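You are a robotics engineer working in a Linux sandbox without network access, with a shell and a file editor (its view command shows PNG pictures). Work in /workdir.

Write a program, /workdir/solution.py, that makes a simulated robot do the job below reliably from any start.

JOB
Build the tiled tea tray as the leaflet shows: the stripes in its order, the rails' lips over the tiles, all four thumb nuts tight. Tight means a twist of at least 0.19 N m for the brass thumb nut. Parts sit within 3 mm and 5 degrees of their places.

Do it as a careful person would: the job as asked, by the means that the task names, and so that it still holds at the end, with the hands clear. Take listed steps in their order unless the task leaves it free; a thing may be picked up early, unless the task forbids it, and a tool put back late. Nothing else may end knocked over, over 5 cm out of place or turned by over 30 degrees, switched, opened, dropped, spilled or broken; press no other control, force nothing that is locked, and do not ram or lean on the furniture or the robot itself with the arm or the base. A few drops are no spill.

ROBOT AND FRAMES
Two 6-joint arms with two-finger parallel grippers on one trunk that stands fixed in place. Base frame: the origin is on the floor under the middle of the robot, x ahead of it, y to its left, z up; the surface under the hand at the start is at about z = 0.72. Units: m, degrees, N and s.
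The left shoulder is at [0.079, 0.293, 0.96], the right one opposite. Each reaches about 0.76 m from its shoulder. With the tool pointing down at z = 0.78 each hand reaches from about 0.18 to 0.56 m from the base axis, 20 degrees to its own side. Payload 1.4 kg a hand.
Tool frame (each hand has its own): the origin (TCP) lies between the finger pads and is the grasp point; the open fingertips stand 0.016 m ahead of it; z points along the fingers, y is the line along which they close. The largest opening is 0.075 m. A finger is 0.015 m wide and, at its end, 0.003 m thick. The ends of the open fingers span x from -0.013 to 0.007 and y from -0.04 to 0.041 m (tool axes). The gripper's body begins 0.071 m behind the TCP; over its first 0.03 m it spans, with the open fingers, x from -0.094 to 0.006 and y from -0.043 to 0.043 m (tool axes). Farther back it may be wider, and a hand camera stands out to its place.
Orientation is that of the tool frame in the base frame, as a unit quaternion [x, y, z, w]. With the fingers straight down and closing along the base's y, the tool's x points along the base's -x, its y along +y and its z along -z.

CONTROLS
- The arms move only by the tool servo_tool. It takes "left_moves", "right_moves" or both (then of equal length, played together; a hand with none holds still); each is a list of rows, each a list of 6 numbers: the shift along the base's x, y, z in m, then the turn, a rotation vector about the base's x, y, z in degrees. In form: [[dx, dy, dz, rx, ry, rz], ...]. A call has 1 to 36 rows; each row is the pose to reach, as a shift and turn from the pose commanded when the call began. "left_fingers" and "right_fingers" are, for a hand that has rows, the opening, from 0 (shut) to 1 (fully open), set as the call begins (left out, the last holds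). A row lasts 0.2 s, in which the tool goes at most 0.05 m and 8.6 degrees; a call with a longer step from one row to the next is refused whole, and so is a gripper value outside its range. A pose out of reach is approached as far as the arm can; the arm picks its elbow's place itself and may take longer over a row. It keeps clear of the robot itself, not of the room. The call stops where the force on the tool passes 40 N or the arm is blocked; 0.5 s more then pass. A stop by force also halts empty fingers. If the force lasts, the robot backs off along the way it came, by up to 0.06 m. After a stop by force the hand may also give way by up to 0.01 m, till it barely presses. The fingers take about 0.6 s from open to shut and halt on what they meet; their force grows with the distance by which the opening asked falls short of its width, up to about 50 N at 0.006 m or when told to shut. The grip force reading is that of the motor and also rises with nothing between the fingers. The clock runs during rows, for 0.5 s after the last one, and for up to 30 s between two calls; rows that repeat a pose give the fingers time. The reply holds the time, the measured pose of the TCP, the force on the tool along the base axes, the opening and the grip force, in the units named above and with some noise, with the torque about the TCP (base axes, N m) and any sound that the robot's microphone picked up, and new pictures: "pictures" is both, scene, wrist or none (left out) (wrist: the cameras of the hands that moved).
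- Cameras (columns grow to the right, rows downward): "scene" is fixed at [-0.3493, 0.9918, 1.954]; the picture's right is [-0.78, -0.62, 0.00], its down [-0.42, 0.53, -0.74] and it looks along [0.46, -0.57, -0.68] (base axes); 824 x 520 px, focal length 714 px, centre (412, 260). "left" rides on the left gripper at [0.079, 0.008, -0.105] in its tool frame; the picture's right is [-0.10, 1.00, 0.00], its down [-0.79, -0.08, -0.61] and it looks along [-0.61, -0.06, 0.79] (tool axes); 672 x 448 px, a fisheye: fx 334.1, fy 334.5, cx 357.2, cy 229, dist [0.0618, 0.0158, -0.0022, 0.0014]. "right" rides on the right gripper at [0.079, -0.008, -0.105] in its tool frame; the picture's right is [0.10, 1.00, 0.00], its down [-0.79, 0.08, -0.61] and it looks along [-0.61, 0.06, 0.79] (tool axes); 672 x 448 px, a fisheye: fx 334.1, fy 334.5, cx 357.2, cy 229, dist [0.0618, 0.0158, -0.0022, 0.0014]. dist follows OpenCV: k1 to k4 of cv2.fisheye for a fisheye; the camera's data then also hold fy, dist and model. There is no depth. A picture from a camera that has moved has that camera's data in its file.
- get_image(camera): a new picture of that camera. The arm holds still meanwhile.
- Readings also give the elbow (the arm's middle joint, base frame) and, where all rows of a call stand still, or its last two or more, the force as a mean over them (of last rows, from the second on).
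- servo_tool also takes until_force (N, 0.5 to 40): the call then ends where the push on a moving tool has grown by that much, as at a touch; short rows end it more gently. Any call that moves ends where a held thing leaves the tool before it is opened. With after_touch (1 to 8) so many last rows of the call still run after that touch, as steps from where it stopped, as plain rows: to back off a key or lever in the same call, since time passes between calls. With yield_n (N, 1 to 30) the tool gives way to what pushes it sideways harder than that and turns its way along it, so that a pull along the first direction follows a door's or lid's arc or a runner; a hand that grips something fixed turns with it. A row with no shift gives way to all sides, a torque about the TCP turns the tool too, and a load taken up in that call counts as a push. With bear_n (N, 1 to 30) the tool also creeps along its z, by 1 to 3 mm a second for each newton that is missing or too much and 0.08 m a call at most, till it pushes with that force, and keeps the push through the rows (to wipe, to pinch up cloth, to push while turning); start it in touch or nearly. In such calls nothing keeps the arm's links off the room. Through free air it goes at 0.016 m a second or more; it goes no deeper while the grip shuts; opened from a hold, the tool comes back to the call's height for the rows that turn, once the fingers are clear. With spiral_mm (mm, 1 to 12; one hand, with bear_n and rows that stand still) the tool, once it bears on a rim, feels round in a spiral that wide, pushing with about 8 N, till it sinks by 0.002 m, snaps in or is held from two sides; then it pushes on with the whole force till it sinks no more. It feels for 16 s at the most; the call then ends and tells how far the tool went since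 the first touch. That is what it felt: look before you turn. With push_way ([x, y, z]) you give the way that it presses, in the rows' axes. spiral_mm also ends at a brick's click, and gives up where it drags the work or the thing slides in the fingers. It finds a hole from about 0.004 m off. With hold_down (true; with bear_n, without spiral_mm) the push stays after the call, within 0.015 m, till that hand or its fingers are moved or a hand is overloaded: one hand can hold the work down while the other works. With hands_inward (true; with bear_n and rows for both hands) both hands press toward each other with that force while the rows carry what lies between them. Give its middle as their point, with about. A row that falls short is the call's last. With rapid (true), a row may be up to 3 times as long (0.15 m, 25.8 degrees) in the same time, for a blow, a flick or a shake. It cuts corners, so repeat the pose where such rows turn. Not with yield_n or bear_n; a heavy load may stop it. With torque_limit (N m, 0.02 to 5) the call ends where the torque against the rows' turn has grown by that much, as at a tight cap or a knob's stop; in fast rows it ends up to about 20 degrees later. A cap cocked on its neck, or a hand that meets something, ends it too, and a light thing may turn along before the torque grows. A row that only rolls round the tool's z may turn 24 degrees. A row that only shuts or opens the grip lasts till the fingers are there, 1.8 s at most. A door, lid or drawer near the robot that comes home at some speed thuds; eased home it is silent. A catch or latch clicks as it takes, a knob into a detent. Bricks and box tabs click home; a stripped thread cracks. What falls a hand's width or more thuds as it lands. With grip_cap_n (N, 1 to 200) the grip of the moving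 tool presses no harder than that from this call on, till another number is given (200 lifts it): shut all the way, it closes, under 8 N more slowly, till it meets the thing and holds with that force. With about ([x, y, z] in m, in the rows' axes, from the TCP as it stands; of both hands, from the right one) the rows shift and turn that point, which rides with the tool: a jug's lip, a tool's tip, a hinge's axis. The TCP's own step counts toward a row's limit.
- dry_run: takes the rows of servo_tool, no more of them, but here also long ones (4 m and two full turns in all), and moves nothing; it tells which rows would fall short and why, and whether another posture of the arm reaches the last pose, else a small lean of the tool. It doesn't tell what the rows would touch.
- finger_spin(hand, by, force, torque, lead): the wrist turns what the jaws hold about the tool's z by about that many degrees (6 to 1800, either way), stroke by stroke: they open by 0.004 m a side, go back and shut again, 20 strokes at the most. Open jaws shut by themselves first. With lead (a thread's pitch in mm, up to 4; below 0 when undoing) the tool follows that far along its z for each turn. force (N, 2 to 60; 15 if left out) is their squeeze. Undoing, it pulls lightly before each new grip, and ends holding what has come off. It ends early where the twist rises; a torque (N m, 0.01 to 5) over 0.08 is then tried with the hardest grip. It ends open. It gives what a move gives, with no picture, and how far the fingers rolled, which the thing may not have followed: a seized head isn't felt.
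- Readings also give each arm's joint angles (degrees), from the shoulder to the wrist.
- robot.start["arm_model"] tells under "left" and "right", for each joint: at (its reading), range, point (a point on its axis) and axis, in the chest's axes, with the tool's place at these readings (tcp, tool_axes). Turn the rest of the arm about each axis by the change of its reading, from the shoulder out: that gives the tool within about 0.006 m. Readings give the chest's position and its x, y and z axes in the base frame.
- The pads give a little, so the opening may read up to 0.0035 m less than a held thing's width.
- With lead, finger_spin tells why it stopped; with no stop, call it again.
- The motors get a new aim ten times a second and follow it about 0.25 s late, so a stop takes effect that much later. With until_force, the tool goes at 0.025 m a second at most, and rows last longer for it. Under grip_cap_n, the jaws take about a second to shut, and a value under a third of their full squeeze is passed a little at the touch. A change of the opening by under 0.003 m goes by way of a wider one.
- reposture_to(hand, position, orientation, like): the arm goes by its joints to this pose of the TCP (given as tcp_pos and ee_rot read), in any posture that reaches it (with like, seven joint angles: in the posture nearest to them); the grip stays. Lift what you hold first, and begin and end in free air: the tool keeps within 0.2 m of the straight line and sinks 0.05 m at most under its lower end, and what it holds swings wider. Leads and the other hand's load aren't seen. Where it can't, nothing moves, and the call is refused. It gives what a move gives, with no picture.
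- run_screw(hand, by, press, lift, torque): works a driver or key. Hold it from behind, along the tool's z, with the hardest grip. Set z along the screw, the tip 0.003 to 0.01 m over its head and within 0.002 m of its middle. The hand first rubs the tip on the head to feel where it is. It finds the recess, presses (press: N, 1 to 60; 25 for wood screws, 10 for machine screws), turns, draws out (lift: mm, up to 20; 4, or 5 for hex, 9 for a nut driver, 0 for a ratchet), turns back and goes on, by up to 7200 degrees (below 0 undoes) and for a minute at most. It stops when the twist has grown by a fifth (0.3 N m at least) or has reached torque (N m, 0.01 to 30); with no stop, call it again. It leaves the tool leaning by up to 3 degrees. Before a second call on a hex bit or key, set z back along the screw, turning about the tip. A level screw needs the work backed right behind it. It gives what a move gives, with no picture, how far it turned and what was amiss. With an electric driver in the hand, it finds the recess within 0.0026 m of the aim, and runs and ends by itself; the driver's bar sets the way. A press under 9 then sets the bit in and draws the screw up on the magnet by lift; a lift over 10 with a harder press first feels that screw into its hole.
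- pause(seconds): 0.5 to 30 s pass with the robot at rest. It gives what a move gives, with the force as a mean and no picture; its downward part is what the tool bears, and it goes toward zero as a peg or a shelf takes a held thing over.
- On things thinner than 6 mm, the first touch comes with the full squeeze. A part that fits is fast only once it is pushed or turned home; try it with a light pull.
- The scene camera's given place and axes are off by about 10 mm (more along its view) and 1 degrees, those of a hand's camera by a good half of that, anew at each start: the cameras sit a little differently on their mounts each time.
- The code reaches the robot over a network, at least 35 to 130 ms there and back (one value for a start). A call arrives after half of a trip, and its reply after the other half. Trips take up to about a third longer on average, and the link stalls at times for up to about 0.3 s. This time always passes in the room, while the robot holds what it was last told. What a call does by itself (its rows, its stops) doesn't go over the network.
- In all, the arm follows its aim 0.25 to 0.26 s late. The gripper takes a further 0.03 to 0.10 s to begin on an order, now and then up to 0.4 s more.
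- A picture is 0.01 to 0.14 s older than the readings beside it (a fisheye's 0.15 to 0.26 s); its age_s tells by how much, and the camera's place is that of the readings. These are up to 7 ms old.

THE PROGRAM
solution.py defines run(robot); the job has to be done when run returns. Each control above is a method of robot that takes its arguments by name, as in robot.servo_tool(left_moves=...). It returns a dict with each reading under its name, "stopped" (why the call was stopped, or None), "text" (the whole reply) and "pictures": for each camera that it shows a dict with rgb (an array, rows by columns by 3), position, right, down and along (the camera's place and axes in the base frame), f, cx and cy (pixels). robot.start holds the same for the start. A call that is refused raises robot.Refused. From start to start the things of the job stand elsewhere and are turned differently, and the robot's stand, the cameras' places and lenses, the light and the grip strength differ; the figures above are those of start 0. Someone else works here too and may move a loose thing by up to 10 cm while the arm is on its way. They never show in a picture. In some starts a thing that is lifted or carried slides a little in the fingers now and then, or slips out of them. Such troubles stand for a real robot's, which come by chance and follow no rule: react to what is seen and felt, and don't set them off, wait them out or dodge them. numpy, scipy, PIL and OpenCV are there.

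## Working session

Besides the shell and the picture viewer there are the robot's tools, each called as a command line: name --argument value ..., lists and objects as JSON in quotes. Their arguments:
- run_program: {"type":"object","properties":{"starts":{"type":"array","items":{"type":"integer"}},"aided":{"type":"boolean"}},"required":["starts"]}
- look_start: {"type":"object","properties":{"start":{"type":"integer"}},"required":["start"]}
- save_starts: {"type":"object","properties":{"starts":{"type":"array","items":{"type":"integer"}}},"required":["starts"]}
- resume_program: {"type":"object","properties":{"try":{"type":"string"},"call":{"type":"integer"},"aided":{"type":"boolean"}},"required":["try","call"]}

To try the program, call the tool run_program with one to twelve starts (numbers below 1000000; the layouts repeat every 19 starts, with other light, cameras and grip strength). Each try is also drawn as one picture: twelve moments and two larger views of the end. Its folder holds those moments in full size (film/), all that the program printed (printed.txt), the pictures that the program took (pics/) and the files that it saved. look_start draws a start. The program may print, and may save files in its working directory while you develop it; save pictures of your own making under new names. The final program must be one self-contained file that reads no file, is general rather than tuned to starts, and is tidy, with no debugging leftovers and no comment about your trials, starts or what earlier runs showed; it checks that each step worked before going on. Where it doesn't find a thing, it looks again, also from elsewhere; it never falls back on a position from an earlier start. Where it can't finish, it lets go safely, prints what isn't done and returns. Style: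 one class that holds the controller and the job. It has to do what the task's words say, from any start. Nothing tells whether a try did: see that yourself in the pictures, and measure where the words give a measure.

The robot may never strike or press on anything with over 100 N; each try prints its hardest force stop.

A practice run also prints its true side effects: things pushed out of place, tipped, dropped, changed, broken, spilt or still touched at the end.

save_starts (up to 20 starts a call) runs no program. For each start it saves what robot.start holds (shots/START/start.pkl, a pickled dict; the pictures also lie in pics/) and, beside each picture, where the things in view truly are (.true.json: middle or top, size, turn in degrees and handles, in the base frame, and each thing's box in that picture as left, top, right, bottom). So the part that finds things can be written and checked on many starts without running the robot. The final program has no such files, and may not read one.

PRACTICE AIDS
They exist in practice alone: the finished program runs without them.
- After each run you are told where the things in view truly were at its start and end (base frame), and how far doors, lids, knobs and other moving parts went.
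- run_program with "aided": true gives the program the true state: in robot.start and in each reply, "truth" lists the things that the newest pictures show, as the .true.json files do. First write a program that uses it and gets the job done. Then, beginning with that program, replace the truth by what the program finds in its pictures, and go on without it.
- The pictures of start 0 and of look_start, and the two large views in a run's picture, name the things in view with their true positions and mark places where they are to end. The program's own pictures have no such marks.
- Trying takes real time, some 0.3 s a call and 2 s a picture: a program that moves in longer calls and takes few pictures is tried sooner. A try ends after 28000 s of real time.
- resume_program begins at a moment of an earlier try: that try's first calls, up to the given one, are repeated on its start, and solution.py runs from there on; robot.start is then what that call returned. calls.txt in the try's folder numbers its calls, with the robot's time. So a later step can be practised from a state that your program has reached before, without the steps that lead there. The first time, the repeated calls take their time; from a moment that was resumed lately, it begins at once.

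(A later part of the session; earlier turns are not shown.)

```bash
cd /workdir && cat src/e_search.py
```

```text
# ---------------------------------------------------------------- finding things on the table

PLAN_STEP, CLUTTER_HEIGHT = 0.002, 0.085


def plan_view(views, origin, half, z=TABLE + 0.014, step=PLAN_STEP):
    """The log colours of a level square round the origin's pose, blended from the views."""
    grid = apply(flat_pose(*origin[:2, 3], z, yaw_of(origin)), ground_grid(-np.array(half), half, 0.0, step))
    total, weights = np.zeros(grid.shape, np.float32), np.zeros(grid.shape[:2], np.float32)
    for view in views:
        pixels, sight = project(view, grid), view.pose[:3, 3] - grid
        weight = sample(view.clear, pixels, True) * (sight[..., 2] / (sight * sight).sum(-1)) ** 4
        total += weight[..., None] * log_colour(balanced(view, sample(view.image, pixels)))
        weights += weight
    return Record(colour=total / np.maximum(weights, 1e-9)[..., None], seen=weights > 0, grid=grid)


def turned(plan, image, angle):
    """The image turned so that the direction at that angle runs along its rows; also a function
    from a place in it to the point on the table."""
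    rows, columns = image.shape[:2]
    c, s = np.cos(angle), np.sin(angle)
    size = np.array([abs(c) * rows + abs(s) * columns, abs(s) * rows + abs(c) * columns]).astype(int)
    matrix = np.array([[s, c], [c, -s]])
    matrix = np.c_[matrix, np.array([columns, rows]) / 2 - matrix @ size / 2]
    image = cv2.warpAffine(image, matrix, tuple(size.tolist()), flags=cv2.INTER_LINEAR | cv2.WARP_INVERSE_MAP)
    corner = plan.grid[0, 0]
    axes = np.array([plan.grid[0, 1] - corner, plan.grid[1, 0] - corner])
    return image, lambda row, column: corner + np.stack([column, row, np.ones_like(row)], -1) @ matrix.T @ axes


def peaks_of(score, floor, count):
    rows, columns = np.nonzero((score > floor) & (score >= cv2.dilate(score, np.ones((7, 7)))))
    order = np.argsort(-score[rows, columns])[:count]
    return rows[order], columns[order]


def find_board(views, origin, half):
    """The board's rough pose, its front toward the robot, or None."""
    step = 0.006
    plan = plan_view(views, origin, half, TABLE + FRAME_TOP, step)
    walnut = np.minimum(1.5 * walnut_in(plan.colour), 1) * plan.seen
    wood = likeness(plan.colour, (0, 0, 0), (0.6, 0.06, 0.12)) * plan.seen
    best, pose = 0.4, None
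    for angle in np.arange(0, np.pi, 4 * DEG):
        image, place = turned(plan, np.dstack([walnut, 0.3 * wood - walnut]).astype(np.float32), angle)
        inner, outer = cv2.blur(image, (55, 31)), cv2.blur(image[..., 1], (63, 39))
        score = inner[..., 0] + (outer * 63 * 39 - inner[..., 1] * 55 * 31) / (63 * 39 - 55 * 31)
        if score.max() > best:
            best, middle = score.max(), place(*np.unravel_index(score.argmax(), score.shape))
            pose = flat_pose(*middle[:2], TABLE, angle + yaw_of(origin))
    if pose is not None and pose[:2, 1] @ pose[:2, 3] < 0:
        pose = pose @ about(2, np.pi)
    return pose


def block(kind, pose, boxes):
    return Record(kind=kind, pose=pose, boxes=np.array(boxes))


def find_mats(plan):
    """The green mats, as things with a pose and a box."""
    green = (likeness(plan.colour, COLOURS['mat'], (0.6, 0.07, 0.12)) > 0.3).astype(np.uint8) * plan.seen
    green = cv2.morphologyEx(green, cv2.MORPH_OPEN, np.ones((2, 2)))
    count, labels = cv2.connectedComponents(cv2.dilate(green, np.ones((19, 19))))
    mats = []
    for label in range(1, count):
        points = plan.grid[(labels == label) & (green > 0)][:, :2]
        if len(points) * PLAN_STEP ** 2 > 0.01:
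            middle, size, angle = cv2.minAreaRect(points.astype(np.float32))
            mats.append(block('mat', flat_pose(*middle, TABLE, angle * DEG),
                              [box(size[0] / 2 - MM, size[1] / 2 - MM, 0, MAT_HEIGHT)]))
    return mats


def find_clutter(plan, board, things):
    """Whatever else stands beside or behind the kit, as rows of boxes."""
    bare = likeness(cv2.blur(plan.colour, (3, 3)), (-0.1, 0, -0.03), (0.9, 0.05, 0.055)) > 0.25
    local = apply(inverse(board.pose), plan.grid)
    other = ~bare & plan.seen & (local[..., 1] > -0.07)
    other &= (ground_height(plan.grid.reshape(-1, 3), things, 0.006) == TABLE).reshape(other.shape)
    other = (cv2.blur(other.astype(np.float32), (7, 7)) > 0.5).astype(np.uint8)
    other = cv2.morphologyEx(other, cv2.MORPH_OPEN, np.ones((19, 19)), borderValue=0)
    count, labels = cv2.connectedComponents(other)
    clutter = []
    for label in range(1, count):
        u, v = local[labels == label][:, :2].T
        bands = np.floor((v - v.min()) / 0.01)
        if len(u) * PLAN_STEP ** 2 > 0.004:
            rows = [np.c_[u, v][bands == band] for band in np.unique(bands)]
            boxes = [[(*row.min(0), 0), (*row.max(0), CLUTTER_HEIGHT)] for row in rows]
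            clutter.append(block('clutter', board.pose, boxes))
    return clutter


def find_strips(plan, shapes):
    """Guesses at where strips of each (length, width) lie, as rows of score, x, y, yaw and colour.
    A strip needs a step of colour along both sides and at both ends."""
    scale = np.float32([1, 4, 2.5])
    image = plan.colour * scale
    heading = np.arctan2(*(plan.grid[1, 0] - plan.grid[0, 0])[1::-1])
    guesses = {shape: [np.zeros((0, 7))] for shape in shapes}
    for angle in np.arange(0, np.pi, 3 * DEG) if shapes else ():
        colour, place = turned(plan, image, angle)
        streaks, bands = cv2.blur(colour, (31, 1))[:, ::2], cv2.blur(colour, (2, 5))[:, ::2]
        sides = ((np.roll(streaks, 1, 0) - np.roll(streaks, -1, 0)) ** 2) @ np.ones(3, np.float32)
        ends = ((np.roll(bands, 1, 1) - np.roll(bands, -1, 1)) ** 2) @ np.ones(3, np.float32)
        sides, ends = (np.log(0.05 + g / (g + 0.008)) for g in (sides, cv2.dilate(ends, np.ones((1, 2)))))
        for length, width in shapes:
            end, piece = round(length / 4 / PLAN_STEP), round((length / 2 - 0.035) / 2 / PLAN_STEP)
            low, high = int(width / 2 / PLAN_STEP), round(width / PLAN_STEP) - int(width / 2 / PLAN_STEP)
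            loose = (sides + cv2.dilate(sides, np.ones((3, 1)))) / 2
            pair = np.roll(loose, low, 0) + np.roll(loose, -high, 0)
            score = pair + sum(np.roll(term, way * shift, 1)
                               for term, shift in ((pair, piece), (ends, end)) for way in (-1, 1))
            rows, columns = peaks_of(score, -6.5, 60)
            spots = np.clip(columns[:, None] + np.linspace(-piece, piece, 5).astype(int), 0, score.shape[1] - 1)
            inside = np.median(streaks[rows[:, None], spots], 1) / scale
            guesses[length, width].append(np.c_[score[rows, columns], place(rows, 2 * columns)[:, :2],
                                                np.full(len(rows), heading + angle), inside])
    return {shape: np.vstack(rows) for shape, rows in guesses.items()}


def find_beige(plan):
    """Rows of x, y and yaw, best first, where a strip of a wide tile's size is yellower and brighter than
    all round it.  Little else tells a beige tile from the table's wood."""
    glow = np.clip(0.05 + 0.3 * plan.colour[..., 0] - plan.colour[..., 2], 0, 0.2) * plan.seen
    glow *= likeness(plan.colour, COLOURS['beige'], (0.9, 0.1, 1))
    heading, guesses = np.arctan2(*(plan.grid[1, 0] - plan.grid[0, 0])[1::-1]), []
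    for angle in np.arange(0, np.pi, 3 * DEG):
        image, place = turned(plan, glow.astype(np.float32), angle)
        sides, ends = cv2.blur(image, (65, 3)), cv2.blur(image, (5, 13))
        around = np.array([np.roll(band, way * shift, axis)
                           for band, shift, axis in ((sides, 11, 0), (ends, 40, 1)) for way in (-1, 1)])
        score = cv2.blur(image, (69, 15)) - (around.max(0) + around.mean(0)) / 2
        rows, columns = peaks_of(score, 0.01, 8)
        guesses.append(np.c_[score[rows, columns], place(rows, columns)[:, :2], np.full(len(rows), heading + angle)])
    guesses = np.vstack(guesses)
    return guesses[np.argsort(-guesses[:, 0]), 1:]


def find_discs(plan):
    """Places, best first, where a brass patch of a nut's size lies."""
    brass = likeness(plan.colour, COLOURS['brass'], (0.9, 0.3, 0.45)) * np.clip(-plan.colour[..., 2] / 0.4, 0, 1)
    brass = (brass * plan.seen).astype(np.float32)
    score = cv2.GaussianBlur(brass, (0, 0), 3) - cv2.GaussianBlur(brass, (0, 0), 9)
    return plan.grid[peaks_of(score, 0.12, 30)][:, :2]


def ground_height(points, things, margin=0.0):
    """The height of what lies under each point; the things count as wider by the margin."""
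    heights = np.full(len(points), TABLE)
    if not len(points):
        return heights
    middle = points[:, :2].mean(0)
    radius = norm(points[:, :2] - middle).max() + 2 * margin
    for thing in things:
        if norm(thing.pose[:2, 3] - middle) > radius + norm(np.abs(thing.boxes).max((0, 1))):
            continue
        local = apply(inverse(thing.pose), points)
        for low, high in thing.boxes:
            over = ((local[:, :2] > low[:2] - margin) & (local[:, :2] < high[:2] + margin)).all(1)
            if over.any():
                local[:, 2] = high[2] if thing.pose[2, 2] > 0 else low[2]
                heights = np.where(over, np.maximum(heights, apply(thing.pose, local)[:, 2]), heights)
    return heights


def resting_pose(part, x, y, yaw, things, margin=0.0, rolls=False):
    """How the part lies there: on the two places that carry it, on both sides of its middle.
    If it rolls, it also leans sideways as far as that lowers it."""
    pose = flat_pose(x, y, TABLE, yaw)
    if part.kind == 'nut':
        return flat_pose(x, y, ground_height(pose[None, :3, 3], things, margin)[0], yaw)
    along = np.linspace(-0.49, 0.49, 40) * part.size[0]
    across = (np.linspace(-0.46, 0.46, 9) if rolls else np.array([-0.3, 0.3])) * part.size[1]
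    spots = np.stack(np.broadcast_arrays(along, across[:, None], 0.0), -1).reshape(-1, 3)
    ground, poses = ground_height(apply(pose, spots), things, margin).reshape(len(across), 40), []
    for roll in np.arange(-36, 37, 4) * DEG if rolls else (0,):
        heights = (ground - across[:, None] * np.tan(roll)).max(0)
        slopes = (heights[20:] - heights[:20, None]) / (along[20:] - along[:20, None])
        middles = heights[20:] - slopes * along[20:]
        pair = np.unravel_index(middles.argmax(), middles.shape)
        poses.append(flat_pose(x, y, middles[pair], yaw) @ about(1, -np.arctan(slopes[pair])) @ about(0, roll))
    return min(poses, key=lambda pose: pose[2, 3])


def settle_part(part, things):
    """Takes the scatter out of a part's height and tilt, if it lies level on the things."""
    rest = resting_pose(part, *part.pose[:2, 3], yaw_of(part.pose), things, -0.002)
    step = difference(rest, part.pose)
    if rest[2, 2] > 0.9999 and abs(step[2]) < 0.003 and norm(step[3:]) < max(3 * DEG, 0.003 / part.size[0]):
        part.pose = rest


def part_freedom(part):
    """How a part may differ from its pose; one that lies level stays so."""
    if part.kind == 'nut' and part.place is not None:
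        return freedom_of(0.3, 0.3, 1.5, 0, 0, 0)
    play, tilted = part.play, part.pose[2, 2] < 1 - 1e-9
    turn = 0 if part.kind == 'nut' else 0.06 * play / part.size[0]
    return freedom_of(play, play, 0.5 * tilted, 0.6 * tilted, 0.3 * tilted, turn, axes=part.pose)


def colours_at(view, spots, parts):
    """Log colours of those spots that the view shows and the parts do not hide."""
    pixels = project(view, spots)
    shown = (sample(view.clear, pixels, True) > 0) & ~hidden(spots, view.pose[:3, 3], parts)
    return log_colour(balanced(view, sample(view.image, pixels)))[shown]


def top_colours(views, part, others):
    """Log colours of the part's top, one row for each spot and view."""
    spots = ground_grid(-0.4 * part.size, 0.41 * part.size, part.size[2], 0.006)[:, :3].reshape(-1, 3)
    rows = [colours_at(view, apply(part.pose, spots), [part, *others]) for view in views]
    return np.vstack([np.zeros((0, 3)), *rows])


def yellower(views, part):
    """By how much the part's top is yellower than the bare wood round it, if there is any."""
    ring, steps = ground_grid(-part.size / 2 - 0.016, part.size / 2 + 0.017, 0.0, 0.003).reshape(-1, 3), []
    ring = ring[(np.abs(ring[:, :2]) > part.size[:2] / 2 + 0.005).any(1)]
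    for view in views:
        top, around = top_colours([view], part, []), colours_at(view, apply(part.pose, ring), [part])
        wood = around[likeness(around, (-0.05, 0, 0), (0.25, 0.05, 0.09)) > 0.3]
        if len(top) > 20 and len(wood) > 20:
            steps.append(np.median(wood[:, 2]) - np.median(top[:, 2]))
    return np.mean(steps or [np.inf])


def colour_name(colours, names):
    """The name that fits the colours best.  Glare only adds blue, so the yellower spots count."""
    if not len(colours):
        return None
    typical = np.r_[np.median(colours[:, :2], 0), np.percentile(colours[:, 2], 25)]
    return max(names, key=lambda name: likeness(typical, COLOURS[name], (0.6, 0.09, 0.14)))


def clearness(views, part, others):
    """From 0 to 1: how clearly the part shows in the views where it is thought to lie."""
    groups = support(views, part, others)
    if 0 not in groups or groups[0][1] < 8:
        return 0.0
    if part.kind == 'nut':
        return groups[0][0]
    ends = [share for group, (share, count) in groups.items() if group > 0 and count >= 3]
    return float(np.sqrt(groups[0][0] * np.mean(ends or [0.3])))


def shift_to_edges(views, part, others, freedom, reach, pivot=None):
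    edges = [edge for edge in (measure(view, part, others, reach) for view in views) if edge]
    if edges:
        pivot = part.pose[:3, 3] if pivot is None else pivot
        part.pose = nudged(part.pose, search_step(edges, pivot, freedom, reach), pivot)


def brass_of(things):
    """The things' brass, a little enlarged: studs, handles and nuts."""
    first, margin = {'board': -len(STUDS), 'bar': 1, 'nut': 0}, np.outer((-0.0025, 0.0025), np.ones(3))
    return [block('brass', thing.pose, thing.boxes[first[thing.kind]:] + margin)
            for thing in things if thing.kind in first]


def brass_window(view, centre, known):
    """Lines of sight round a point, each with its vote from -1 to 1 for brass other than the known."""
    sight, steps = unit(centre - view.pose[:3, 3]), np.arange(-0.021, 0.0211, 0.0014)
    right = unit(np.cross(view.pose[:3, 1], sight))
    offsets = (steps[:, None, None] * np.cross(sight, right) + steps[:, None] * right).reshape(-1, 3)
    pixels = project(view, centre + offsets)
    colour = log_colour(balanced(view, sample(view.image, pixels)))
    votes = np.clip((-colour[:, 2] - colour[:, 1] / 2 - 0.5) / 0.15, -1, 1)
    votes *= sample(view.clear, pixels, True) * (colour[:, 0] > -2.3) * (colour[:, 0] < 0.4)
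    rays = unit(centre + offsets - view.pose[:3, 3])
    if known:
        votes[(votes > 0) & hidden(centre + offsets + 0.1 * rays, view.pose[:3, 3], known)] = 0
    return Record(centre=centre, offsets=np.float32(offsets), votes=votes, rays=np.float32(rays))
< truncated lines 278-288 >
... margin - height) / climb, (high + margin - height) / climb
        nearest = np.clip(-b / a, np.minimum(*ends), np.maximum(*ends))
        met = met | (c + nearest * (2 * b + a * nearest) < (radius + margin) ** 2)
    return met


def nut_depth(upness):
    """How far a nut reaches below the middle of its rim, by the upward part of its axis."""
    slant = np.sqrt(np.maximum(1 - upness ** 2, 0))
    return np.maximum(NUT_RADIUS * slant + NUT_RIM / 2 * np.abs(upness), NUT_BOSS * slant + NUT_MIDDLE * upness)


def covers_brass(windows, nut):
    """Up to 1: how well the nut's shape lies on the brass in the windows."""
    middle, axis, fits = apply(nut.pose, [NUT_MIDDLE * UP]), nut.pose[None, :3, 2], []
    for window in windows:
        core, body, hull = (meets_nut(window, middle, axis, margin)[0] for margin in (-0.003, 0, 0.003))
        inside, outside = window.votes[body & ~core].sum(), window.votes[hull & ~body].sum()
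        fits.append((inside - outside) / max((hull & ~core).sum(), 1))
    return np.mean(fits)


def nut_merit(views, windows, nut, others):
    """From 0 to 1: how well the nut's rim and hole lie on edges, and its shape on the brass."""
    groups = support(views, nut, others)
    rim, hole = (groups.get(group, groups.get(0, (0, 0)))[0] for group in (0, 1))
    return (0.15 + 0.55 * rim + 0.3 * hole) * np.clip(covers_brass(windows, nut) + 0.15, 0, 1.05)


def leaning_poses(windows, ground):
    """Poses in which a nut that leans any way on that ground best covers the brass."""
    poses = []
    for heading in np.arange(5) * 72 * DEG:
        def nuts(guesses):
            tilts = 55 * DEG * about(2, heading)[:2, 0] + 22 * DEG * guesses[:, 2:]
            axes = np.c_[unit(tilts) * np.sin(norm(tilts))[:, None], np.cos(norm(tilts))]
            return np.c_[windows[0].centre[:2] + 0.003 * guesses[:, :2], ground + nut_depth(axes[:, 2])], axes

        def score(guesses, _):
            votes = np.mean([meets_nut(window, *nuts(guesses)) @ window.votes for window in windows], 0)
            return votes - 1.5 * (guesses ** 2).sum(1)

        (middle,), (axis,) = nuts(best_guess(score, 4, 60)[None])
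        poses.append(rigid(middle - NUT_MIDDLE * axis, unit(np.cross(UP, axis)) * np.arccos(axis[2])))
    return poses


def leans(part):
    return part.kind == 'nut' and part.pose[2, 2] < np.cos(6 * DEG)


def fit_nut(views, nut, under, others, spread, reach):
    """Fits a loose nut and returns its merit.  It may stand upright or upside down, lean on an edge or
    lie on its rim.  One view can't tell these apart: there it lies as it did, or is plainly upright."""
    def fit(pose, spread):
        nut.pose, tilt = pose, 5 * (abs(pose[2, 2]) < 1 - 1e-9)
        if spread:
            shift_to_edges(views, nut, others, freedom_of(spread, spread, 0.4, 0, 0, 0), reach)
        freedom = freedom_of(1.5, 1.5, 0.6, tilt, tilt, 0, axes=nut.pose)
        polish(views, [nut], [movable(nut, freedom, apply(nut.pose, NUT_MIDDLE * UP))], others, (1.7, 1.2))
        return nut_merit(views, windows, nut, others), nut.pose

    x, y, _ = middle = apply(nut.pose, NUT_MIDDLE * UP)
    windows, before = [brass_window(view, middle, brass_of(others)) for view in views], nut.pose
    if not any((window.votes > 0).sum() > 60 for window in windows):
        return 0.0
    around = ground_height(middle + ground_grid((-0.012, -0.012), (0.013, 0.013), 0.0, 0.004).reshape(-1, 3), under)
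    grounds = sorted(set(np.round(np.minimum(np.sort(around)[[6, 24, 42]], TABLE + NUT_SEATS[0][2, 3]), 3)))
    tries = [fit(flat_pose(x, y, ground, 0), spread) for ground in grounds]
    if len(views) == 1:
        tries = [fit(before, spread)] + [(merit, pose) for merit, pose in tries if merit > 0.7]
    elif max(merit for merit, _ in tries) < 0.75:
        for ground in grounds:
            odd = [fit(rigid((x, y, ground + NUT_HEIGHT), (np.pi, 0, 0)), spread)]
            odd += [fit(pose, 0) for pose in leaning_poses(windows[:3], ground)]
            tries += [(merit - 0.05, pose) for merit, pose in odd if pose[2, 2] < np.cos(15 * DEG)]
        dbg('   nut', sorted(((round(float(m), 2), round(np.arccos(np.clip(p[2, 2], -1, 1)) / DEG), round(p[2, 3] / MM)) for m, p in tries), reverse=True)[:5])  #dbg
    merit, nut.pose = max(tries, key=lambda attempt: attempt[0])
    return max(merit, 0.8 * covers_brass(windows, nut) * (leans(nut) or len(views) > 1))


def fit_loose(views, part, under, others, spread=4.0, reach=9):
    """Fits a part that lies about where its pose says, on those things.  Returns how clearly it shows."""
    def fit(pose, spread):
        part.pose, turn = pose, 0.07 * spread / part.size[0]
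        shift_to_edges(views, part, others, freedom_of(spread, spread * 0.7, 0.4, 0, 0, turn, axes=pose), reach)
        shift_to_edges(views, part, others, freedom_of(2 * spread, 0, 0, 0, 0, 0, axes=part.pose), 2 * reach)
        freedom = freedom_of(2, 2, 0.5, 1.5 + 4 * (abs(pose[2, 1]) > 0.1), 0.4, 1, axes=part.pose)
        polish(views, [part], [movable(part, freedom)], others, (1.5, 1.1))
        return clearness(views, part, others), part.pose

    if part.kind == 'nut':
        return fit_nut(views, part, under, others, spread, reach)
    tries = [fit(part.pose, spread)]
    if part.place is None:
        if part.sided:
            tries.append(fit(part.pose @ flat_pose(0, 0.005 * (part.kind == 'rail'), 0, np.pi), spread / 2))
        found, tried = part.pose, [part.pose]
        for margin, rolls in itertools.product((0.005, -0.005, 0.0), (False, True)):
            pose = resting_pose(part, *found[:2, 3], yaw_of(found), under, margin, rolls)
            if all(np.abs(pose - other)[2] @ (*part.size[:2] / 2, 0, 1) > 0.0012 for other in tried):
                tried.append(pose)
                merit, pose = fit(pose, spread / 2)
                tries.append((merit - 0.05 * rolls, pose))
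    merit, part.pose = max(tries, key=lambda attempt: attempt[0])
    return merit


def best_views(views, point, count=4):
    """The views that show the point best."""
    def merit(view):
        around = point + np.array([(0.04, 0, 0), (-0.04, 0, 0), (0, 0.04, 0), (0, -0.04, 0), (0, 0, 0)])
        sight = view.pose[:3, 3] - point
        return sample(view.clear, project(view, around), True).mean() ** 2 * sight[2] / (sight @ sight)

    return [view for view in sorted(views, key=merit, reverse=True)[:count] if merit(view) > 0]


def overlap(part, other):
    """The share of the part's middle line that lies within the other part."""
    line = np.linspace(-0.45, 0.45, 15)[:, None] * (part.size[0], 0, 0) + (0, 0, part.size[2] / 2)
    local = apply(inverse(other.pose) @ part.pose, line) - (0, 0, other.size[2] / 2)
    return (np.abs(local) < other.size / 2 + (0, 0.002, 0.001)).all(1).mean()


def distinct(places, count):
    """The first so many of the rows (x, y, yaw) that are not much like an earlier one."""
    chosen = []
    while len(places) and len(chosen) < count:
        chosen.append(places[0])
        step = places - places[0]
        places = places[(norm(step[:, :2]) > 0.015) | (np.abs(wrap(step[:, 2], np.pi)) > 12 * DEG)]
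    return chosen


def guess_places(plan, wanted, known, tipped=False):
    """For each wanted (kind, colour), the likeliest places apart from the known parts, as parts that lie there."""
    names = [name for name in sorted(set(wanted), key=KIT.index) if not tipped or name[0] in ('tile', 'bar')]
    sizes = {name: tuple(make_part(*name, tipped=tipped).size[:2]) for name in names}
    strips = find_strips(plan, {size for name, size in sizes.items() if name[0] != 'nut'})
    loose, guesses = [part for part in known if part.kind != 'board' and part.place is None], []
    for name, size in sizes.items():
        if name[0] == 'nut':
            lists = [np.array([(x, y, 0) for x, y in find_discs(plan)]).reshape(-1, 3)]
        else:
            spread = (0.6, 0.25, 0.5) if name[0] == 'bar' else (0.6, 0.08, 0.17)
            like = likeness(strips[size][:, 4:], COLOURS[name[1] or 'walnut'], spread)
            order = np.argsort(-strips[size][:, 0] - np.log(like + 1e-9))
            lists = [strips[size][order[like[order] > 0.1], 1:4]]
            lists += [find_beige(plan)] if name[1] == 'beige' and not tipped else []
        for places in lists:
            count = 4 if tipped else 5 + 2 * wanted.count(name) + 6 * (len(sizes) < 3)
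            vacant = places[ground_height(places * (1, 1, 0), loose) == TABLE]
            for rank, (x, y, yaw) in enumerate(distinct(vacant, count)):
                guesses.append((rank, make_part(*name, flat_pose(x, y, TABLE, yaw), tipped)))
    return [part for _, part in sorted(guesses, key=lambda guess: guess[0])]


def fit_guess(views, part, known, mats):
    """The part of that shape that lies about there, with the colour that it shows, or None.
    One that seems to lie on known things must show edges other than theirs; that one, or a
    tipped one, stays doubtful unless two views show it.  Any large patch of brass is a doubtful nut."""
    views = best_views(views, np.r_[part.pose[:2, 3], TABLE + 0.01])
    part.pose = part.pose @ rigid((0, -0.0025 * (part.kind == 'rail'), 0))
    part.merit = fit_loose(views, part, mats + known, known)
    if part.kind == 'nut':
        windows = [brass_window(view, apply(part.pose, NUT_MIDDLE * UP), brass_of(known)) for view in views]
        part.merit = max(part.merit, 0.45 * any((window.votes > 0.5).sum() > 120 for window in windows))
    if part.merit < 0.4 or part.kind == 'nut':
        return part if part.merit >= 0.4 else None
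    own = [colour for colour in WIDTHS if WIDTHS[colour] == WIDTHS.get(part.colour)] or ['walnut']
    colour = colour_name(top_colours(views, part, known), own + ['mat', 'walnut', 'beige'])
    if colour not in own or colour == 'beige' and part.pose[2, 3] < TABLE + 0.003 and yellower(views, part) < 0.015:
        return None
    in_pocket = part.kind == 'tile' and not part.tipped and part.pose[2, 3] < TABLE + FLOOR + 0.002
    below = [thing for thing in known if thing.kind != 'board' or not in_pocket]
    on_top = ground_height(part.pose[None, :3, 3], below, 0.004)[0] > TABLE
    if on_top and clearness([apart_from_edges(view, known) for view in views], part, known) < 0.35:
        return None
    found = make_part(part.kind, colour if part.kind == 'tile' else None, part.pose, part.tipped)
    odd = (on_top or part.tipped) and sum(clearness([view], part, known) > 0.35 for view in views) < 2
    found.merit = min(part.merit, 0.47) if odd else part.merit
    return found


def doubtful(part):
    return not part.sure and part.merit < (0.57 if part.colour == 'beige' or part.tipped else 0.48)


def find_parts(views, guesses, wanted, known, mats):
    """Finds as many as it can of the wanted (kind, colour) pairs, apart from the known parts."""
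    found, sure = [], []
    for guess in guesses:
        name = guess.kind, guess.colour
        guess.pose = resting_pose(guess, *guess.pose[:2, 3], yaw_of(guess.pose), mats + known)
        rivals = [part for part in sure if part.size[0] >= guess.size[0]]
        if (sum((part.kind, part.colour) == name for part in sure) < wanted.count(name) + (guess.kind == 'bar')
                and all(overlap(guess, other) < 0.3 for other in rivals)):
            part = fit_guess(views, guess, known, mats)
            found += [part] if part else []
            if part and part.merit > 0.62 and all(overlap(part, other) < 0.3 for other in rivals + known):
                sure.append(part)
    chosen, wanted = [], list(wanted)
    for part in sorted(found, key=lambda part: -part.merit - 0.5 * (part.kind == 'rail')):
        if (part.kind, part.colour) in wanted and all(overlap(part, other) < 0.3 for other in chosen + known):
            wanted.remove((part.kind, part.colour))
            chosen.append(part)
    return chosen


def align_views(views, board, parts):
    """Fits the views and the parts to one another.  Returns each view's information matrix."""
    freedom = freedom_of(5, 5, 5, 1, 1, 1)
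    free = [movable(view, freedom) for view in views]
    for view in views:
        edges = [edge for edge in (measure(view, part, [], 9) for part in (board, *parts)) if edge]
        if edges:
            pivot = np.vstack([edge.points for edge in edges]).mean(0)
            view.pose = nudged(view.pose, -search_step(edges, pivot, freedom_of(3, 3, 2, 0.4, 0.4, 0.4), 9), pivot)
    free += [movable(part, freedom_of(4, 4, 0.4, 0.5, 0.3, 1.5, axes=part.pose)) for part in parts]
    information, scale = polish(views, [board, *parts], free, widths=(3, 2, 1.3)), np.linalg.inv(freedom)
    return [scale.T @ information[k:k + 6, k:k + 6] @ scale for k in range(0, 6 * len(views), 6)]


def find_moved(views, board, load):
    """The motion of a board that has been moved with its load, or None."""
    shape, origin, best = tuple(board.size[:2]), board.pose, (0.45, None)
    guesses = find_strips(plan_view(views, origin, (0.3, 0.24), TABLE + FRAME_TOP), [shape])[shape]
    for _, x, y, yaw in guesses[np.argsort(-guesses[:, 0])[:12], :4]:
        motion = flat_pose(x, y, TABLE, yaw_of(origin) + wrap(yaw - yaw_of(origin), np.pi)) @ inverse(origin)
        view = Record(**dict(vars(views[0]), pose=inverse(motion) @ views[0].pose))
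        share = register(view, load, load, freedom_of(6, 6, 1, 0.2, 0.2, 2), origin[:3, 3], 14) or 0.0
        if share > best[0]:
            moved = views[0].pose @ inverse(view.pose) @ origin
            best = share, flat_pose(*moved[:2, 3], TABLE, yaw_of(moved)) @ inverse(origin)
    return best[1]


def seated_freedom(part):
    return freedom_of(1.5, 1, 1, 1 if part.kind == 'tile' else 0.3, 0.14 / part.size[0], 0.5, axes=part.pose)


def fit_seated(views, part, others):
    """Fits a part that should lie flat but may ride on something with a side or an end.
    Returns how clearly it shows."""
    start, tries = part.pose, []
    lifts = [(0, 0, 0)] + [(0, way, 0.004) for way in (-1, 1)]
    lifts += [(1, way, 0.009) for way in (-1, 1) if part.kind == 'tile']
    for axis, way, lift in lifts:
        low = -way * part.size[axis] / 2 * np.eye(3)[axis]
        turn = np.cross(-unit(low), UP) * np.arcsin(lift / part.size[axis])
        part.pose = start @ nudged(np.eye(4), np.r_[0, 0, 0, turn], low)
        shift_to_edges(views, part, others, seated_freedom(part) * (1.5 if lift else 0.7), 9)
        polish(views, [part], [movable(part, seated_freedom(part))], others, (1.5, 1.1))
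        tries.append((clearness(views, part, others) - 0.03 * (lift > 0), part.pose))
        if tries[0][0] > 0.7:
            break
    merit, part.pose = max(tries, key=lambda attempt: attempt[0])
    return merit


def highest_side(part):
    """The middle of that lower edge of the part which lies highest."""
    middles = apply(part.pose, np.array([(1, 0, 0), (-1, 0, 0), (0, 1, 0), (0, -1, 0)]) * part.size / 2)
    return middles[middles[:, 2].argmax()]
```

```bash
cd /workdir && cat w/b1.py && cat w/ed.py && cat src/z_dev.py && sed -n 1,112p src/b_kit.py && cat build.py
```

```text
from lib import *
def state(run,pat):
    n,st,ex=pickle.load(open(sorted(glob.glob('/workdir/runs/%s/st/*%s*.pkl'%(run,pat)))[0],'rb'))
    b=TrayBuilder.__new__(TrayBuilder); b.snags=[]; vars(b).update(st)
    b.slid=getattr(b,"slid",0.)
    for p in b.things(): p.sure=getattr(p,"sure",False); p.tipped=getattr(p,"tipped",False); p.sided=getattr(p,"sided",p.kind=="rail")
    return b,ex
def crop(view,p,r=70,s=2.2):
    u=project(view,np.array([p]))[0].astype(int); im=np.pad(view.image[...,::-1],((r+300,r+300),(r+300,r+300),(0,0)))
    u=np.clip(u,-299,900); return cv2.resize(im[u[1]+300:u[1]+300+2*r,u[0]+300:u[0]+300+2*r] if u[1]<740 else im[:2*r,:2*r],None,fx=s,fy=s,interpolation=cv2.INTER_CUBIC)
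if __name__=='__main__':
    rows=[]
    for run,pats,p in (('015_start97',('0162_scan','0177_scan'),(.614,.097,.725)),('015_start95',('step9',),(.662,.246,.725))):
        ims=[]
        if run.endswith('97'):
            for pat in pats:
                b,(views,place)=state(run,pat); ims+=[crop(v,p,110,1.4) for v in views]
        else:
            b,(sightings,shots)=state(run,'shots')
            views=best_views([b.develop(s) for s in sightings+shots],np.array(p),4); ims=[crop(v,p,110,1.4) for v in views]
        rows.append(np.hstack((ims+[0*ims[0]]*4)[:4]))
    cv2.imwrite('/workdir/w/a.png',np.vstack(rows))
def sub(f, a, b, n=1):
    f='/workdir/src/'+f+('' if f.endswith('.py') else '.py')
    s=open(f).read(); assert s.count(a)>=1, (f,a); assert n==0 or s.count(a)==n, (f,a,s.count(a)); open(f,'w').write(s.replace(a,b))
def between(f, a, b, new):
    f='/workdir/src/'+f+('' if f.endswith('.py') else '.py')
    s=open(f).read(); assert s.count(a)==1,(a,s.count(a)); i=s.index(a); j=len(s) if b is None else s.index(b,i+1); open(f,'w').write(s[:i]+new+s[j:])


# ---- development harness
import pickle as _pk, time as _tm, os as _os, traceback as _tb
np.set_printoptions(suppress=True, precision=1, linewidth=200)
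_S = Record(calls=0, t=0.0, log=None, live=False, truth=None, wall=_tm.time())
RESUME = None
MAIN = None


def _fmt(a):
    if isinstance(a, (float, np.floating)): return '%.2f' % a
    if isinstance(a, np.ndarray) and a.dtype.kind == 'f': return '[' + ' '.join('%.1f' % v for v in a.ravel()) + ']'
    return str(a)


def dbg(*a):
    line = '%4d %6.1f ' % (_S.calls, _S.t) + ' '.join(_fmt(x) for x in a)
    if _S.live: _S.log.write(line + '\n'); _S.log.flush()
    elif _S.log: print(line)


def mmdeg(step): return np.asarray(step) / np.repeat([MM, DEG], 3)
def name_of(p): return (p.kind + '-' + p.colour if getattr(p, 'colour', None) else p.kind) + '-TIPPED' * p.tipped
def where(p): return np.r_[p[:3, 3] * 1000, yaw_of(p) / DEG]


def dbg_servo(self, arm, reply):
    dbg('   .', arm.side[0], where(arm.read @ DOWN), 'lag', mmdeg(difference(arm.read, arm.command)), 'F', arm.force, 'Mz %.2f' % reply[arm.side + '_moment'][2], 'G %.0f' % reply[arm.side + '_finger_force'], 'gap %.1f' % (arm.gap * 1000),
        reply['stopped'] or '', 'OOR' if 'out of reach' in reply['text'] else '', 'PIC' if reply.get('pictures') else '',
        [l for l in reply['text'].split('\n') if 'sound' in l.lower() or 'hear' in l.lower()] or '')


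def dbg_plan(part, plan):
    g = plan.grip @ DOWN
    dbg('PLAN', name_of(part), where(part.pose), plan.arm.side, 'cost', plan.cost, 'off', plan.grip[0, 3] / MM, 'rot', cv2.Rodrigues(g[:3, :3])[0].ravel() / DEG,
        'spot', None if plan.spot is None else where(plan.spot))


def _carry_on(self, indices):
    for index in indices:
        name, *step = self.steps()[index]
        dbg('STEP', index, name); dbg_save(self, 'step%d' % index)
        m = self.persist(name, *step)
        if m: raise m
TrayBuilder.carry_on = _carry_on


def dbg_look(self, arm, view, old, focus, near, share, firm):
    tool = self.tool(arm); raw = true_tool(arm.foot, arm.errors, arm.read)
    msg = ['firm' if firm else 'look', mmdeg(difference(tool, old)), 'fix', mmdeg(difference(tool, raw)), 'share', share]
    if focus: msg += ['focus', focus.merit, where(focus.pose), 'tilt', np.arccos(min(focus.pose[2, 2], 1)) / DEG]
    if arm.held:
        g = inverse(arm.grip)
        msg += ['held', arm.held.merit, g[:3, 3] / MM, cv2.Rodrigues((g @ about(2, np.pi * (g[0, 0] > 0)) @ DOWN)[:3, :3])[0].ravel() / DEG]
    dbg(*msg)
    if _S.live:
        with open('looks.pkl', 'ab') as f:
            _pk.dump((_S.calls, arm.side, view.pose, arm.wood, tool, arm.gap, [(t.kind, t.colour, t.pose, t.tipped) for t in self.things()]), f)


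def dbg_fit(m): dbg('fit rms', len(m), np.sqrt((mmdeg(m) ** 2).mean(0)) * 10, '(x0.1)')


def dbg_save(self, name, *extra):
    if _S.live:
        _os.makedirs('st', exist_ok=True)
        state = {k: v for k, v in vars(self).items() if k != 'robot'}
        _pk.dump((_S.calls, state, extra), open('st/%04d_%s.pkl' % (_S.calls, name), 'wb'))


class _Spy:
    def __init__(self, robot):
        self.r, self.start, self.Refused = robot, robot.start, robot.Refused
        self.f = open('replies.pkl', 'wb')
        self.keep('start', {}, robot.start)

    def keep(self, name, k, r):
        slim = dict(r)
        slim['pictures'] = {c: dict(p, rgb=cv2.imencode('.png', np.asarray(p['rgb']), [cv2.IMWRITE_PNG_COMPRESSION, 1])[1]) for c, p in (r.get('pictures') or {}).items()}
        _pk.dump((_S.calls, name, k, slim), self.f); self.f.flush()
        _S.t = r.get('t', _S.t)
        if r.get('truth'): _S.truth = r['truth']

    def __getattr__(self, name):
        def call(**k):
            r = getattr(self.r, name)(**k)
            _S.calls += 1
            self.keep(name, k, r)
            return r
        return call


def run(robot):
    _S.live, _S.log, _S.wall = True, open('log.txt', 'w'), _tm.time()
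    cv2.setNumThreads(1)
    if RESUME:
        _S.calls, state, _ = _pk.load(open(RESUME, 'rb'))
        b = TrayBuilder.__new__(TrayBuilder)
        vars(b).update(state)
        b.robot = _Spy(robot)
    else:
        b = TrayBuilder(_Spy(robot))
    try:
        (MAIN or TrayBuilder.build)(b)
    except Exception:
        dbg(_tb.format_exc()); print(_tb.format_exc()[-600:])
    dbg_save(b, 'end')
    print('calls', _S.calls, 't', _S.t, 'wall', round(_tm.time() - _S.wall), 'cpu', round(_tm.process_time()))

# ---------------------------------------------------------------- the kit
# A part's frame has its origin in the middle of its underside, x along its length and z up.
# Colours are log brightness, pink against green and blue against yellow, relative to the table's wood.

COLOURS = {'walnut': (-0.75, 0.17, -0.02), 'mat': (-0.62, -0.24, 0.11), 'brass': (-0.5, -0.43, -0.9),
           'white': (0.33, 0.04, 0.20), 'beige': (0.08, 0.01, -0.05), 'grey': (-0.02, 0.05, 0.26),
           'black': (-1.05, 0.06, 0.20)}
WIDTHS = {'white': 0.030, 'beige': 0.030, 'grey': 0.016, 'black': 0.016}
STRIPES = ('white', 'grey', 'white', 'black', 'beige', 'black',
           'white', 'grey', 'beige', 'grey', 'white', 'black')  # the leaflet's, left to right
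KIT = [('tile', colour) for colour in STRIPES] + [('rail', None)] * 2 + [('bar', None)] * 2 + [('nut', None)] * 4
TILE_LENGTH, TILE_HEIGHT = 0.140, 0.010
FLOOR, FRAME_TOP = 0.010, 0.013  # heights of the board's pocket and of the frame round it
STUD_U, STUD_V, STUD_TOP, STUD_RADIUS = 0.153, 0.0825, 0.052, 0.0025
STUDS = [(u * STUD_U, v * STUD_V) for u in (-1, 1) for v in (-1, 1)]
RAIL_HEIGHT, BAR_HEIGHT = 0.014, 0.012
NUT_RADIUS, NUT_HEIGHT, NUT_RIM, NUT_BOSS = 0.0128, 0.014, 0.009, 0.007  # the boss, below the rim, by its radius
NUT_MIDDLE = NUT_HEIGHT - NUT_RIM / 2
NUT_START = 0.0057  # how high over its seat a nut meets the thread
NUT_SEATS = [flat_pose(u, v, FRAME_TOP + RAIL_HEIGHT + BAR_HEIGHT, 0) for u, v in STUDS]
MAT_HEIGHT = 0.008
HOLES = {'rail': (-STUD_U, STUD_U), 'bar': (-STUD_V, STUD_V), 'nut': (0.0,)}
CATCH = {'rail': 0.0018, 'bar': 0.0023, 'nut': 0.0013}  # how far off a hole still finds a stud's pointed tip


def polygon(corners, z, drop, colour, group=0):
    """Samples along a face's outline, given anticlockwise, with a wall of that drop below it.

    A row is: point (3), outward normal (3), drop, colour (3), group.  Sides along x are in
    the given group, sides along y in the next; negative groups are faint edges."""
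    corners, rows = np.array(corners, float), []
    for a, b, wall in zip(corners, np.roll(corners, -1, 0), np.broadcast_to(drop, len(corners))):
        length, way = norm(b - a), unit(b - a)
        if length > 0.008:
            for s in np.linspace(0.0025, length - 0.0025, int(max(5, length / 0.008))):
                rows.append([*(a + s * way), z, way[1], -way[0], 0, wall, *COLOURS[colour],
                             group + (abs(way[1]) > 0.7)])
    return np.array(rows)


def rectangle(half_x, half_y, y=0.0):
    return [(-half_x, y - half_y), (half_x, y - half_y), (half_x, y + half_y), (-half_x, y + half_y)]


def circle(x, y, z, radius, drop, colour, group, count=10):
    """Samples on a rim, as polygon() gives them; a negative radius makes it a hole."""
    return np.array([[x + radius * np.cos(a), y + radius * np.sin(a), z, np.cos(a), np.sin(a), 0,
                      drop, *COLOURS[colour], group] for a in np.arange(count) * 2 * np.pi / count])


NUT_UNDERSIDE = np.vstack([circle(0, 0, NUT_HEIGHT - NUT_RIM, NUT_RADIUS, -NUT_RIM, 'brass', 0, 24),
                           circle(0, 0, 0, -0.0029, 0, 'brass', 1, 8)])


def box(half_x, half_y, low, high, x=0.0, y=0.0):
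    return [(x - half_x, y - half_y, low), (x + half_x, y + half_y, high)]


def make_part(kind, colour=None, pose=None, tipped=False):
    """A part of the kit, with its outline (for seeing) and its boxes (for hiding and touching).
    A tile or bar that is tipped lies on its side, with its top toward y.  A part's play is by how
    many mm its pose may be off; its merit is how clearly it was last seen."""
    if kind == 'tile':
        size = (TILE_LENGTH, TILE_HEIGHT, WIDTHS[colour]) if tipped else (TILE_LENGTH, WIDTHS[colour], TILE_HEIGHT)
        outline = [polygon(rectangle(size[0] / 2, size[1] / 2), size[2], size[2], colour)]
        boxes = [box(size[0] / 2, size[1] / 2, 0, size[2])]
    elif kind == 'rail':
        size, end, lip, side = (0.330, 0.023, RAIL_HEIGHT), 0.165, 0.141, 0.0115
        corners = [(-end, -side), (end, -side), (end, side), (lip, side), (lip, side + 0.005),
                   (-lip, side + 0.005), (-lip, side), (-end, side)]
        drops = np.where(np.arange(8) == 4, 0.006, RAIL_HEIGHT)
        outline = [polygon(corners, RAIL_HEIGHT, drops, 'walnut')]
        outline += [circle(x, 0, RAIL_HEIGHT, -0.00355, 0, 'walnut', 2) for x in (-STUD_U, STUD_U)]
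        boxes = [box(end, side, 0, RAIL_HEIGHT), box(lip, 0.0025, 0.008, RAIL_HEIGHT, y=side + 0.0025)]
    elif kind == 'bar' and tipped:
        size = (0.188, BAR_HEIGHT, 0.023)
        outline = [polygon(rectangle(0.094, BAR_HEIGHT / 2), 0.023, 0.023, 'walnut'),
                   polygon(rectangle(0.028, 0.003, y=0.029), 0.0125, 0, 'brass', 2)]
        boxes = [box(0.094, BAR_HEIGHT / 2, 0, 0.023), box(0.04, 0.013, 0.008, 0.0125, y=0.019)]
    elif kind == 'bar':
        size = (0.188, 0.023, BAR_HEIGHT)
        outline = [polygon(rectangle(0.094, 0.0115), BAR_HEIGHT, BAR_HEIGHT, 'walnut')]
        outline += [circle(x, 0, BAR_HEIGHT, -0.0039, 0, 'walnut', 2) for x in (-STUD_V, STUD_V)]
        boxes = [box(0.094, 0.0115, 0, BAR_HEIGHT), box(0.045, 0.004, 0.033, 0.041)]
        boxes += [box(0.004, 0.004, BAR_HEIGHT, 0.041, x=x) for x in (-0.042, 0.042)]
    elif kind == 'nut':
        size = (2 * NUT_RADIUS, 2 * NUT_RADIUS, NUT_HEIGHT)
        outline = [circle(0, 0, NUT_HEIGHT, NUT_RADIUS, NUT_RIM, 'brass', 0, 24),
                   circle(0, 0, NUT_HEIGHT, -0.0029, 0, 'brass', 1, 8)]
        boxes = [box(x * NUT_RADIUS, y * NUT_RADIUS, NUT_HEIGHT - NUT_RIM, NUT_HEIGHT)
                 for x, y in ((0.9, 0.42), (0.42, 0.9), (0.7, 0.7))] + [box(0.005, 0.005, 0, NUT_HEIGHT)]
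    else:
        size = (0.330, 0.188, FRAME_TOP)
        outline = [polygon(rectangle(0.165, 0.094), FRAME_TOP, FRAME_TOP, 'walnut'),
                   polygon(rectangle(0.035, 0.009, y=-0.056), FLOOR + 0.0002, 0, 'white', 2),
                   polygon(rectangle(0.141, 0.071)[::-1], FRAME_TOP, FRAME_TOP - FLOOR, 'walnut', -2)]
        outline += [circle(x, y, STUD_TOP, STUD_RADIUS, 0, 'brass', -1, 12) for x, y in STUDS]
        boxes = [box(0.165, 0.094, 0, FLOOR)]
        boxes += [box(0.165, 0.0115, 0, FRAME_TOP, y=y) for y in (-STUD_V, STUD_V)]
        boxes += [box(0.012, 0.094, 0, FRAME_TOP, x=x) for x in (-STUD_U, STUD_U)]
        boxes += [box(STUD_RADIUS, STUD_RADIUS, FLOOR, STUD_TOP, x, y) for x, y in STUDS]
    return Record(kind=kind, colour=colour, size=np.array(size), outline=np.vstack(outline),
                  boxes=np.array(boxes), pose=pose, tipped=tipped, place=None, merit=0.0, sure=False,
                  play=0.0 if kind == 'board' else 1.5, sided=kind == 'rail' or kind == 'bar' and tipped)


def stripe_place(index):
    """A tile's pose on the board; the pocket's slack is shared between the gaps and the two ends."""
    widths = [WIDTHS[colour] for colour in STRIPES]
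    u = sum(widths[:index]) + widths[index] / 2 - sum(widths) / 2 + (index - 5.5) * 0.35 * MM
    return flat_pose(u, 0, FLOOR, np.pi / 2)
import sys,glob,re
final='--final' in sys.argv
s=''.join(open(f).read() for f in sorted(glob.glob('/workdir/src/[a-y]_*.py')))
if final:
    s=''.join(l for l in s.splitlines(True) if not l.rstrip().endswith('#dbg'))
    assert 'dbg' not in s
else:
    s+=open('/workdir/src/z_dev.py').read()
    for a in sys.argv[1:]:
        if a.endswith('.py'): s+='\n'+open(a).read()
        else: s+='\n'+a+'\n'
compile(s,'solution.py','exec')
open('/workdir/solution.py','w').write(s); print(len(s.splitlines()),'lines')
```

```bash
cd /workdir && cat w/mock2.py && ls runs | tail -40 | tr '\n' ' ' && ls runs/020_start139 | tr '\n' ' ' && cat runs/022_start158/printed.txt
```

```text
"mock on a cached survey: python mock2.py RUN [steps]"
from mock import *
import mock
def cworld(run):
    st,_,_=pickle.load(open('/workdir/cache/%s.pkl'%run,'rb'))
    b=TrayBuilder.__new__(TrayBuilder); vars(b).update(st); b.lost=None; b.ghosts=[]; b.snags=[]; b.slid=0.
    for i,p in enumerate(b.parts):
        b.parts[i]=make_part(p.kind,p.colour,p.pose)
    for k,name in enumerate(b.missing()):
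        print('missing',name)
        b.parts.append(make_part(*name,pose=b.board.pose@flat_pose(.25 if name[0]!='tile' else -.05,-.13-.04*k,0,0)))
    for p in b.parts: p.merit=.8
    for a in b.arms.values(): a.sure_fix=a.fix=np.eye(4)
    b.board=make_part('board',pose=b.board.pose); b.robot=Mock(b); return b
if __name__=='__main__':
    S.log=True
    b=cworld(sys.argv[1]); t=time.time()
    try: b.carry_on(eval(sys.argv[2]) if len(sys.argv)>2 else range(1,22))
    except Exception as e: print('FAILED',repr(e))
    finally: print('calls',b.robot.n,'pics',b.robot.pics,'sim',b.robot.t,'cpu',time.time()-t)
019_start127 019_start128 019_start129 019_start134 020_start130 020_start131 020_start132 020_start133 020_start135 020_start136 020_start137 020_start138 020_start139 020_start140 020_start141 020_start951 021_start142 021_start143 021_start144 021_start145 021_start146 021_start147 021_start148 021_start149 021_start150 021_start151 021_start152 021_start153 022_start154 022_start155 022_start156 022_start157 022_start158 022_start159 022_start160 022_start161 022_start162 022_start163 022_start164 022_start165 calls.txt film.png log.txt looks.pkl printed.txt solution.py st Trouble with tile 1: the tile has slipped.
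Trouble with tile 2: the tile has slipped.
Trouble with tile 7: the tile has slipped.
Trouble with tile 11: the tile is out of reach.
Trouble with tile 11: the tile is out of reach.
Trouble with tile 11: the tile is out of reach.
Trouble with tile 11: the tile is out of reach.
Trouble with tile 11: the tile is out of reach.
Trouble with tile 11: the left hand was stopped.
Trouble with tile 11: the left hand was stopped.
Trouble with tile 11: the left hand was stopped.
Trouble with tile 11: the left hand was stopped.
Trouble with tile 11: the left hand was stopped.
Gave up, as the left hand was stopped.  Not done: tile 11, tile 12, the check of the tiles, the front rail, the back rail, the left bar, the right bar, nut 1, nut 2, nut 3, nut 4
```

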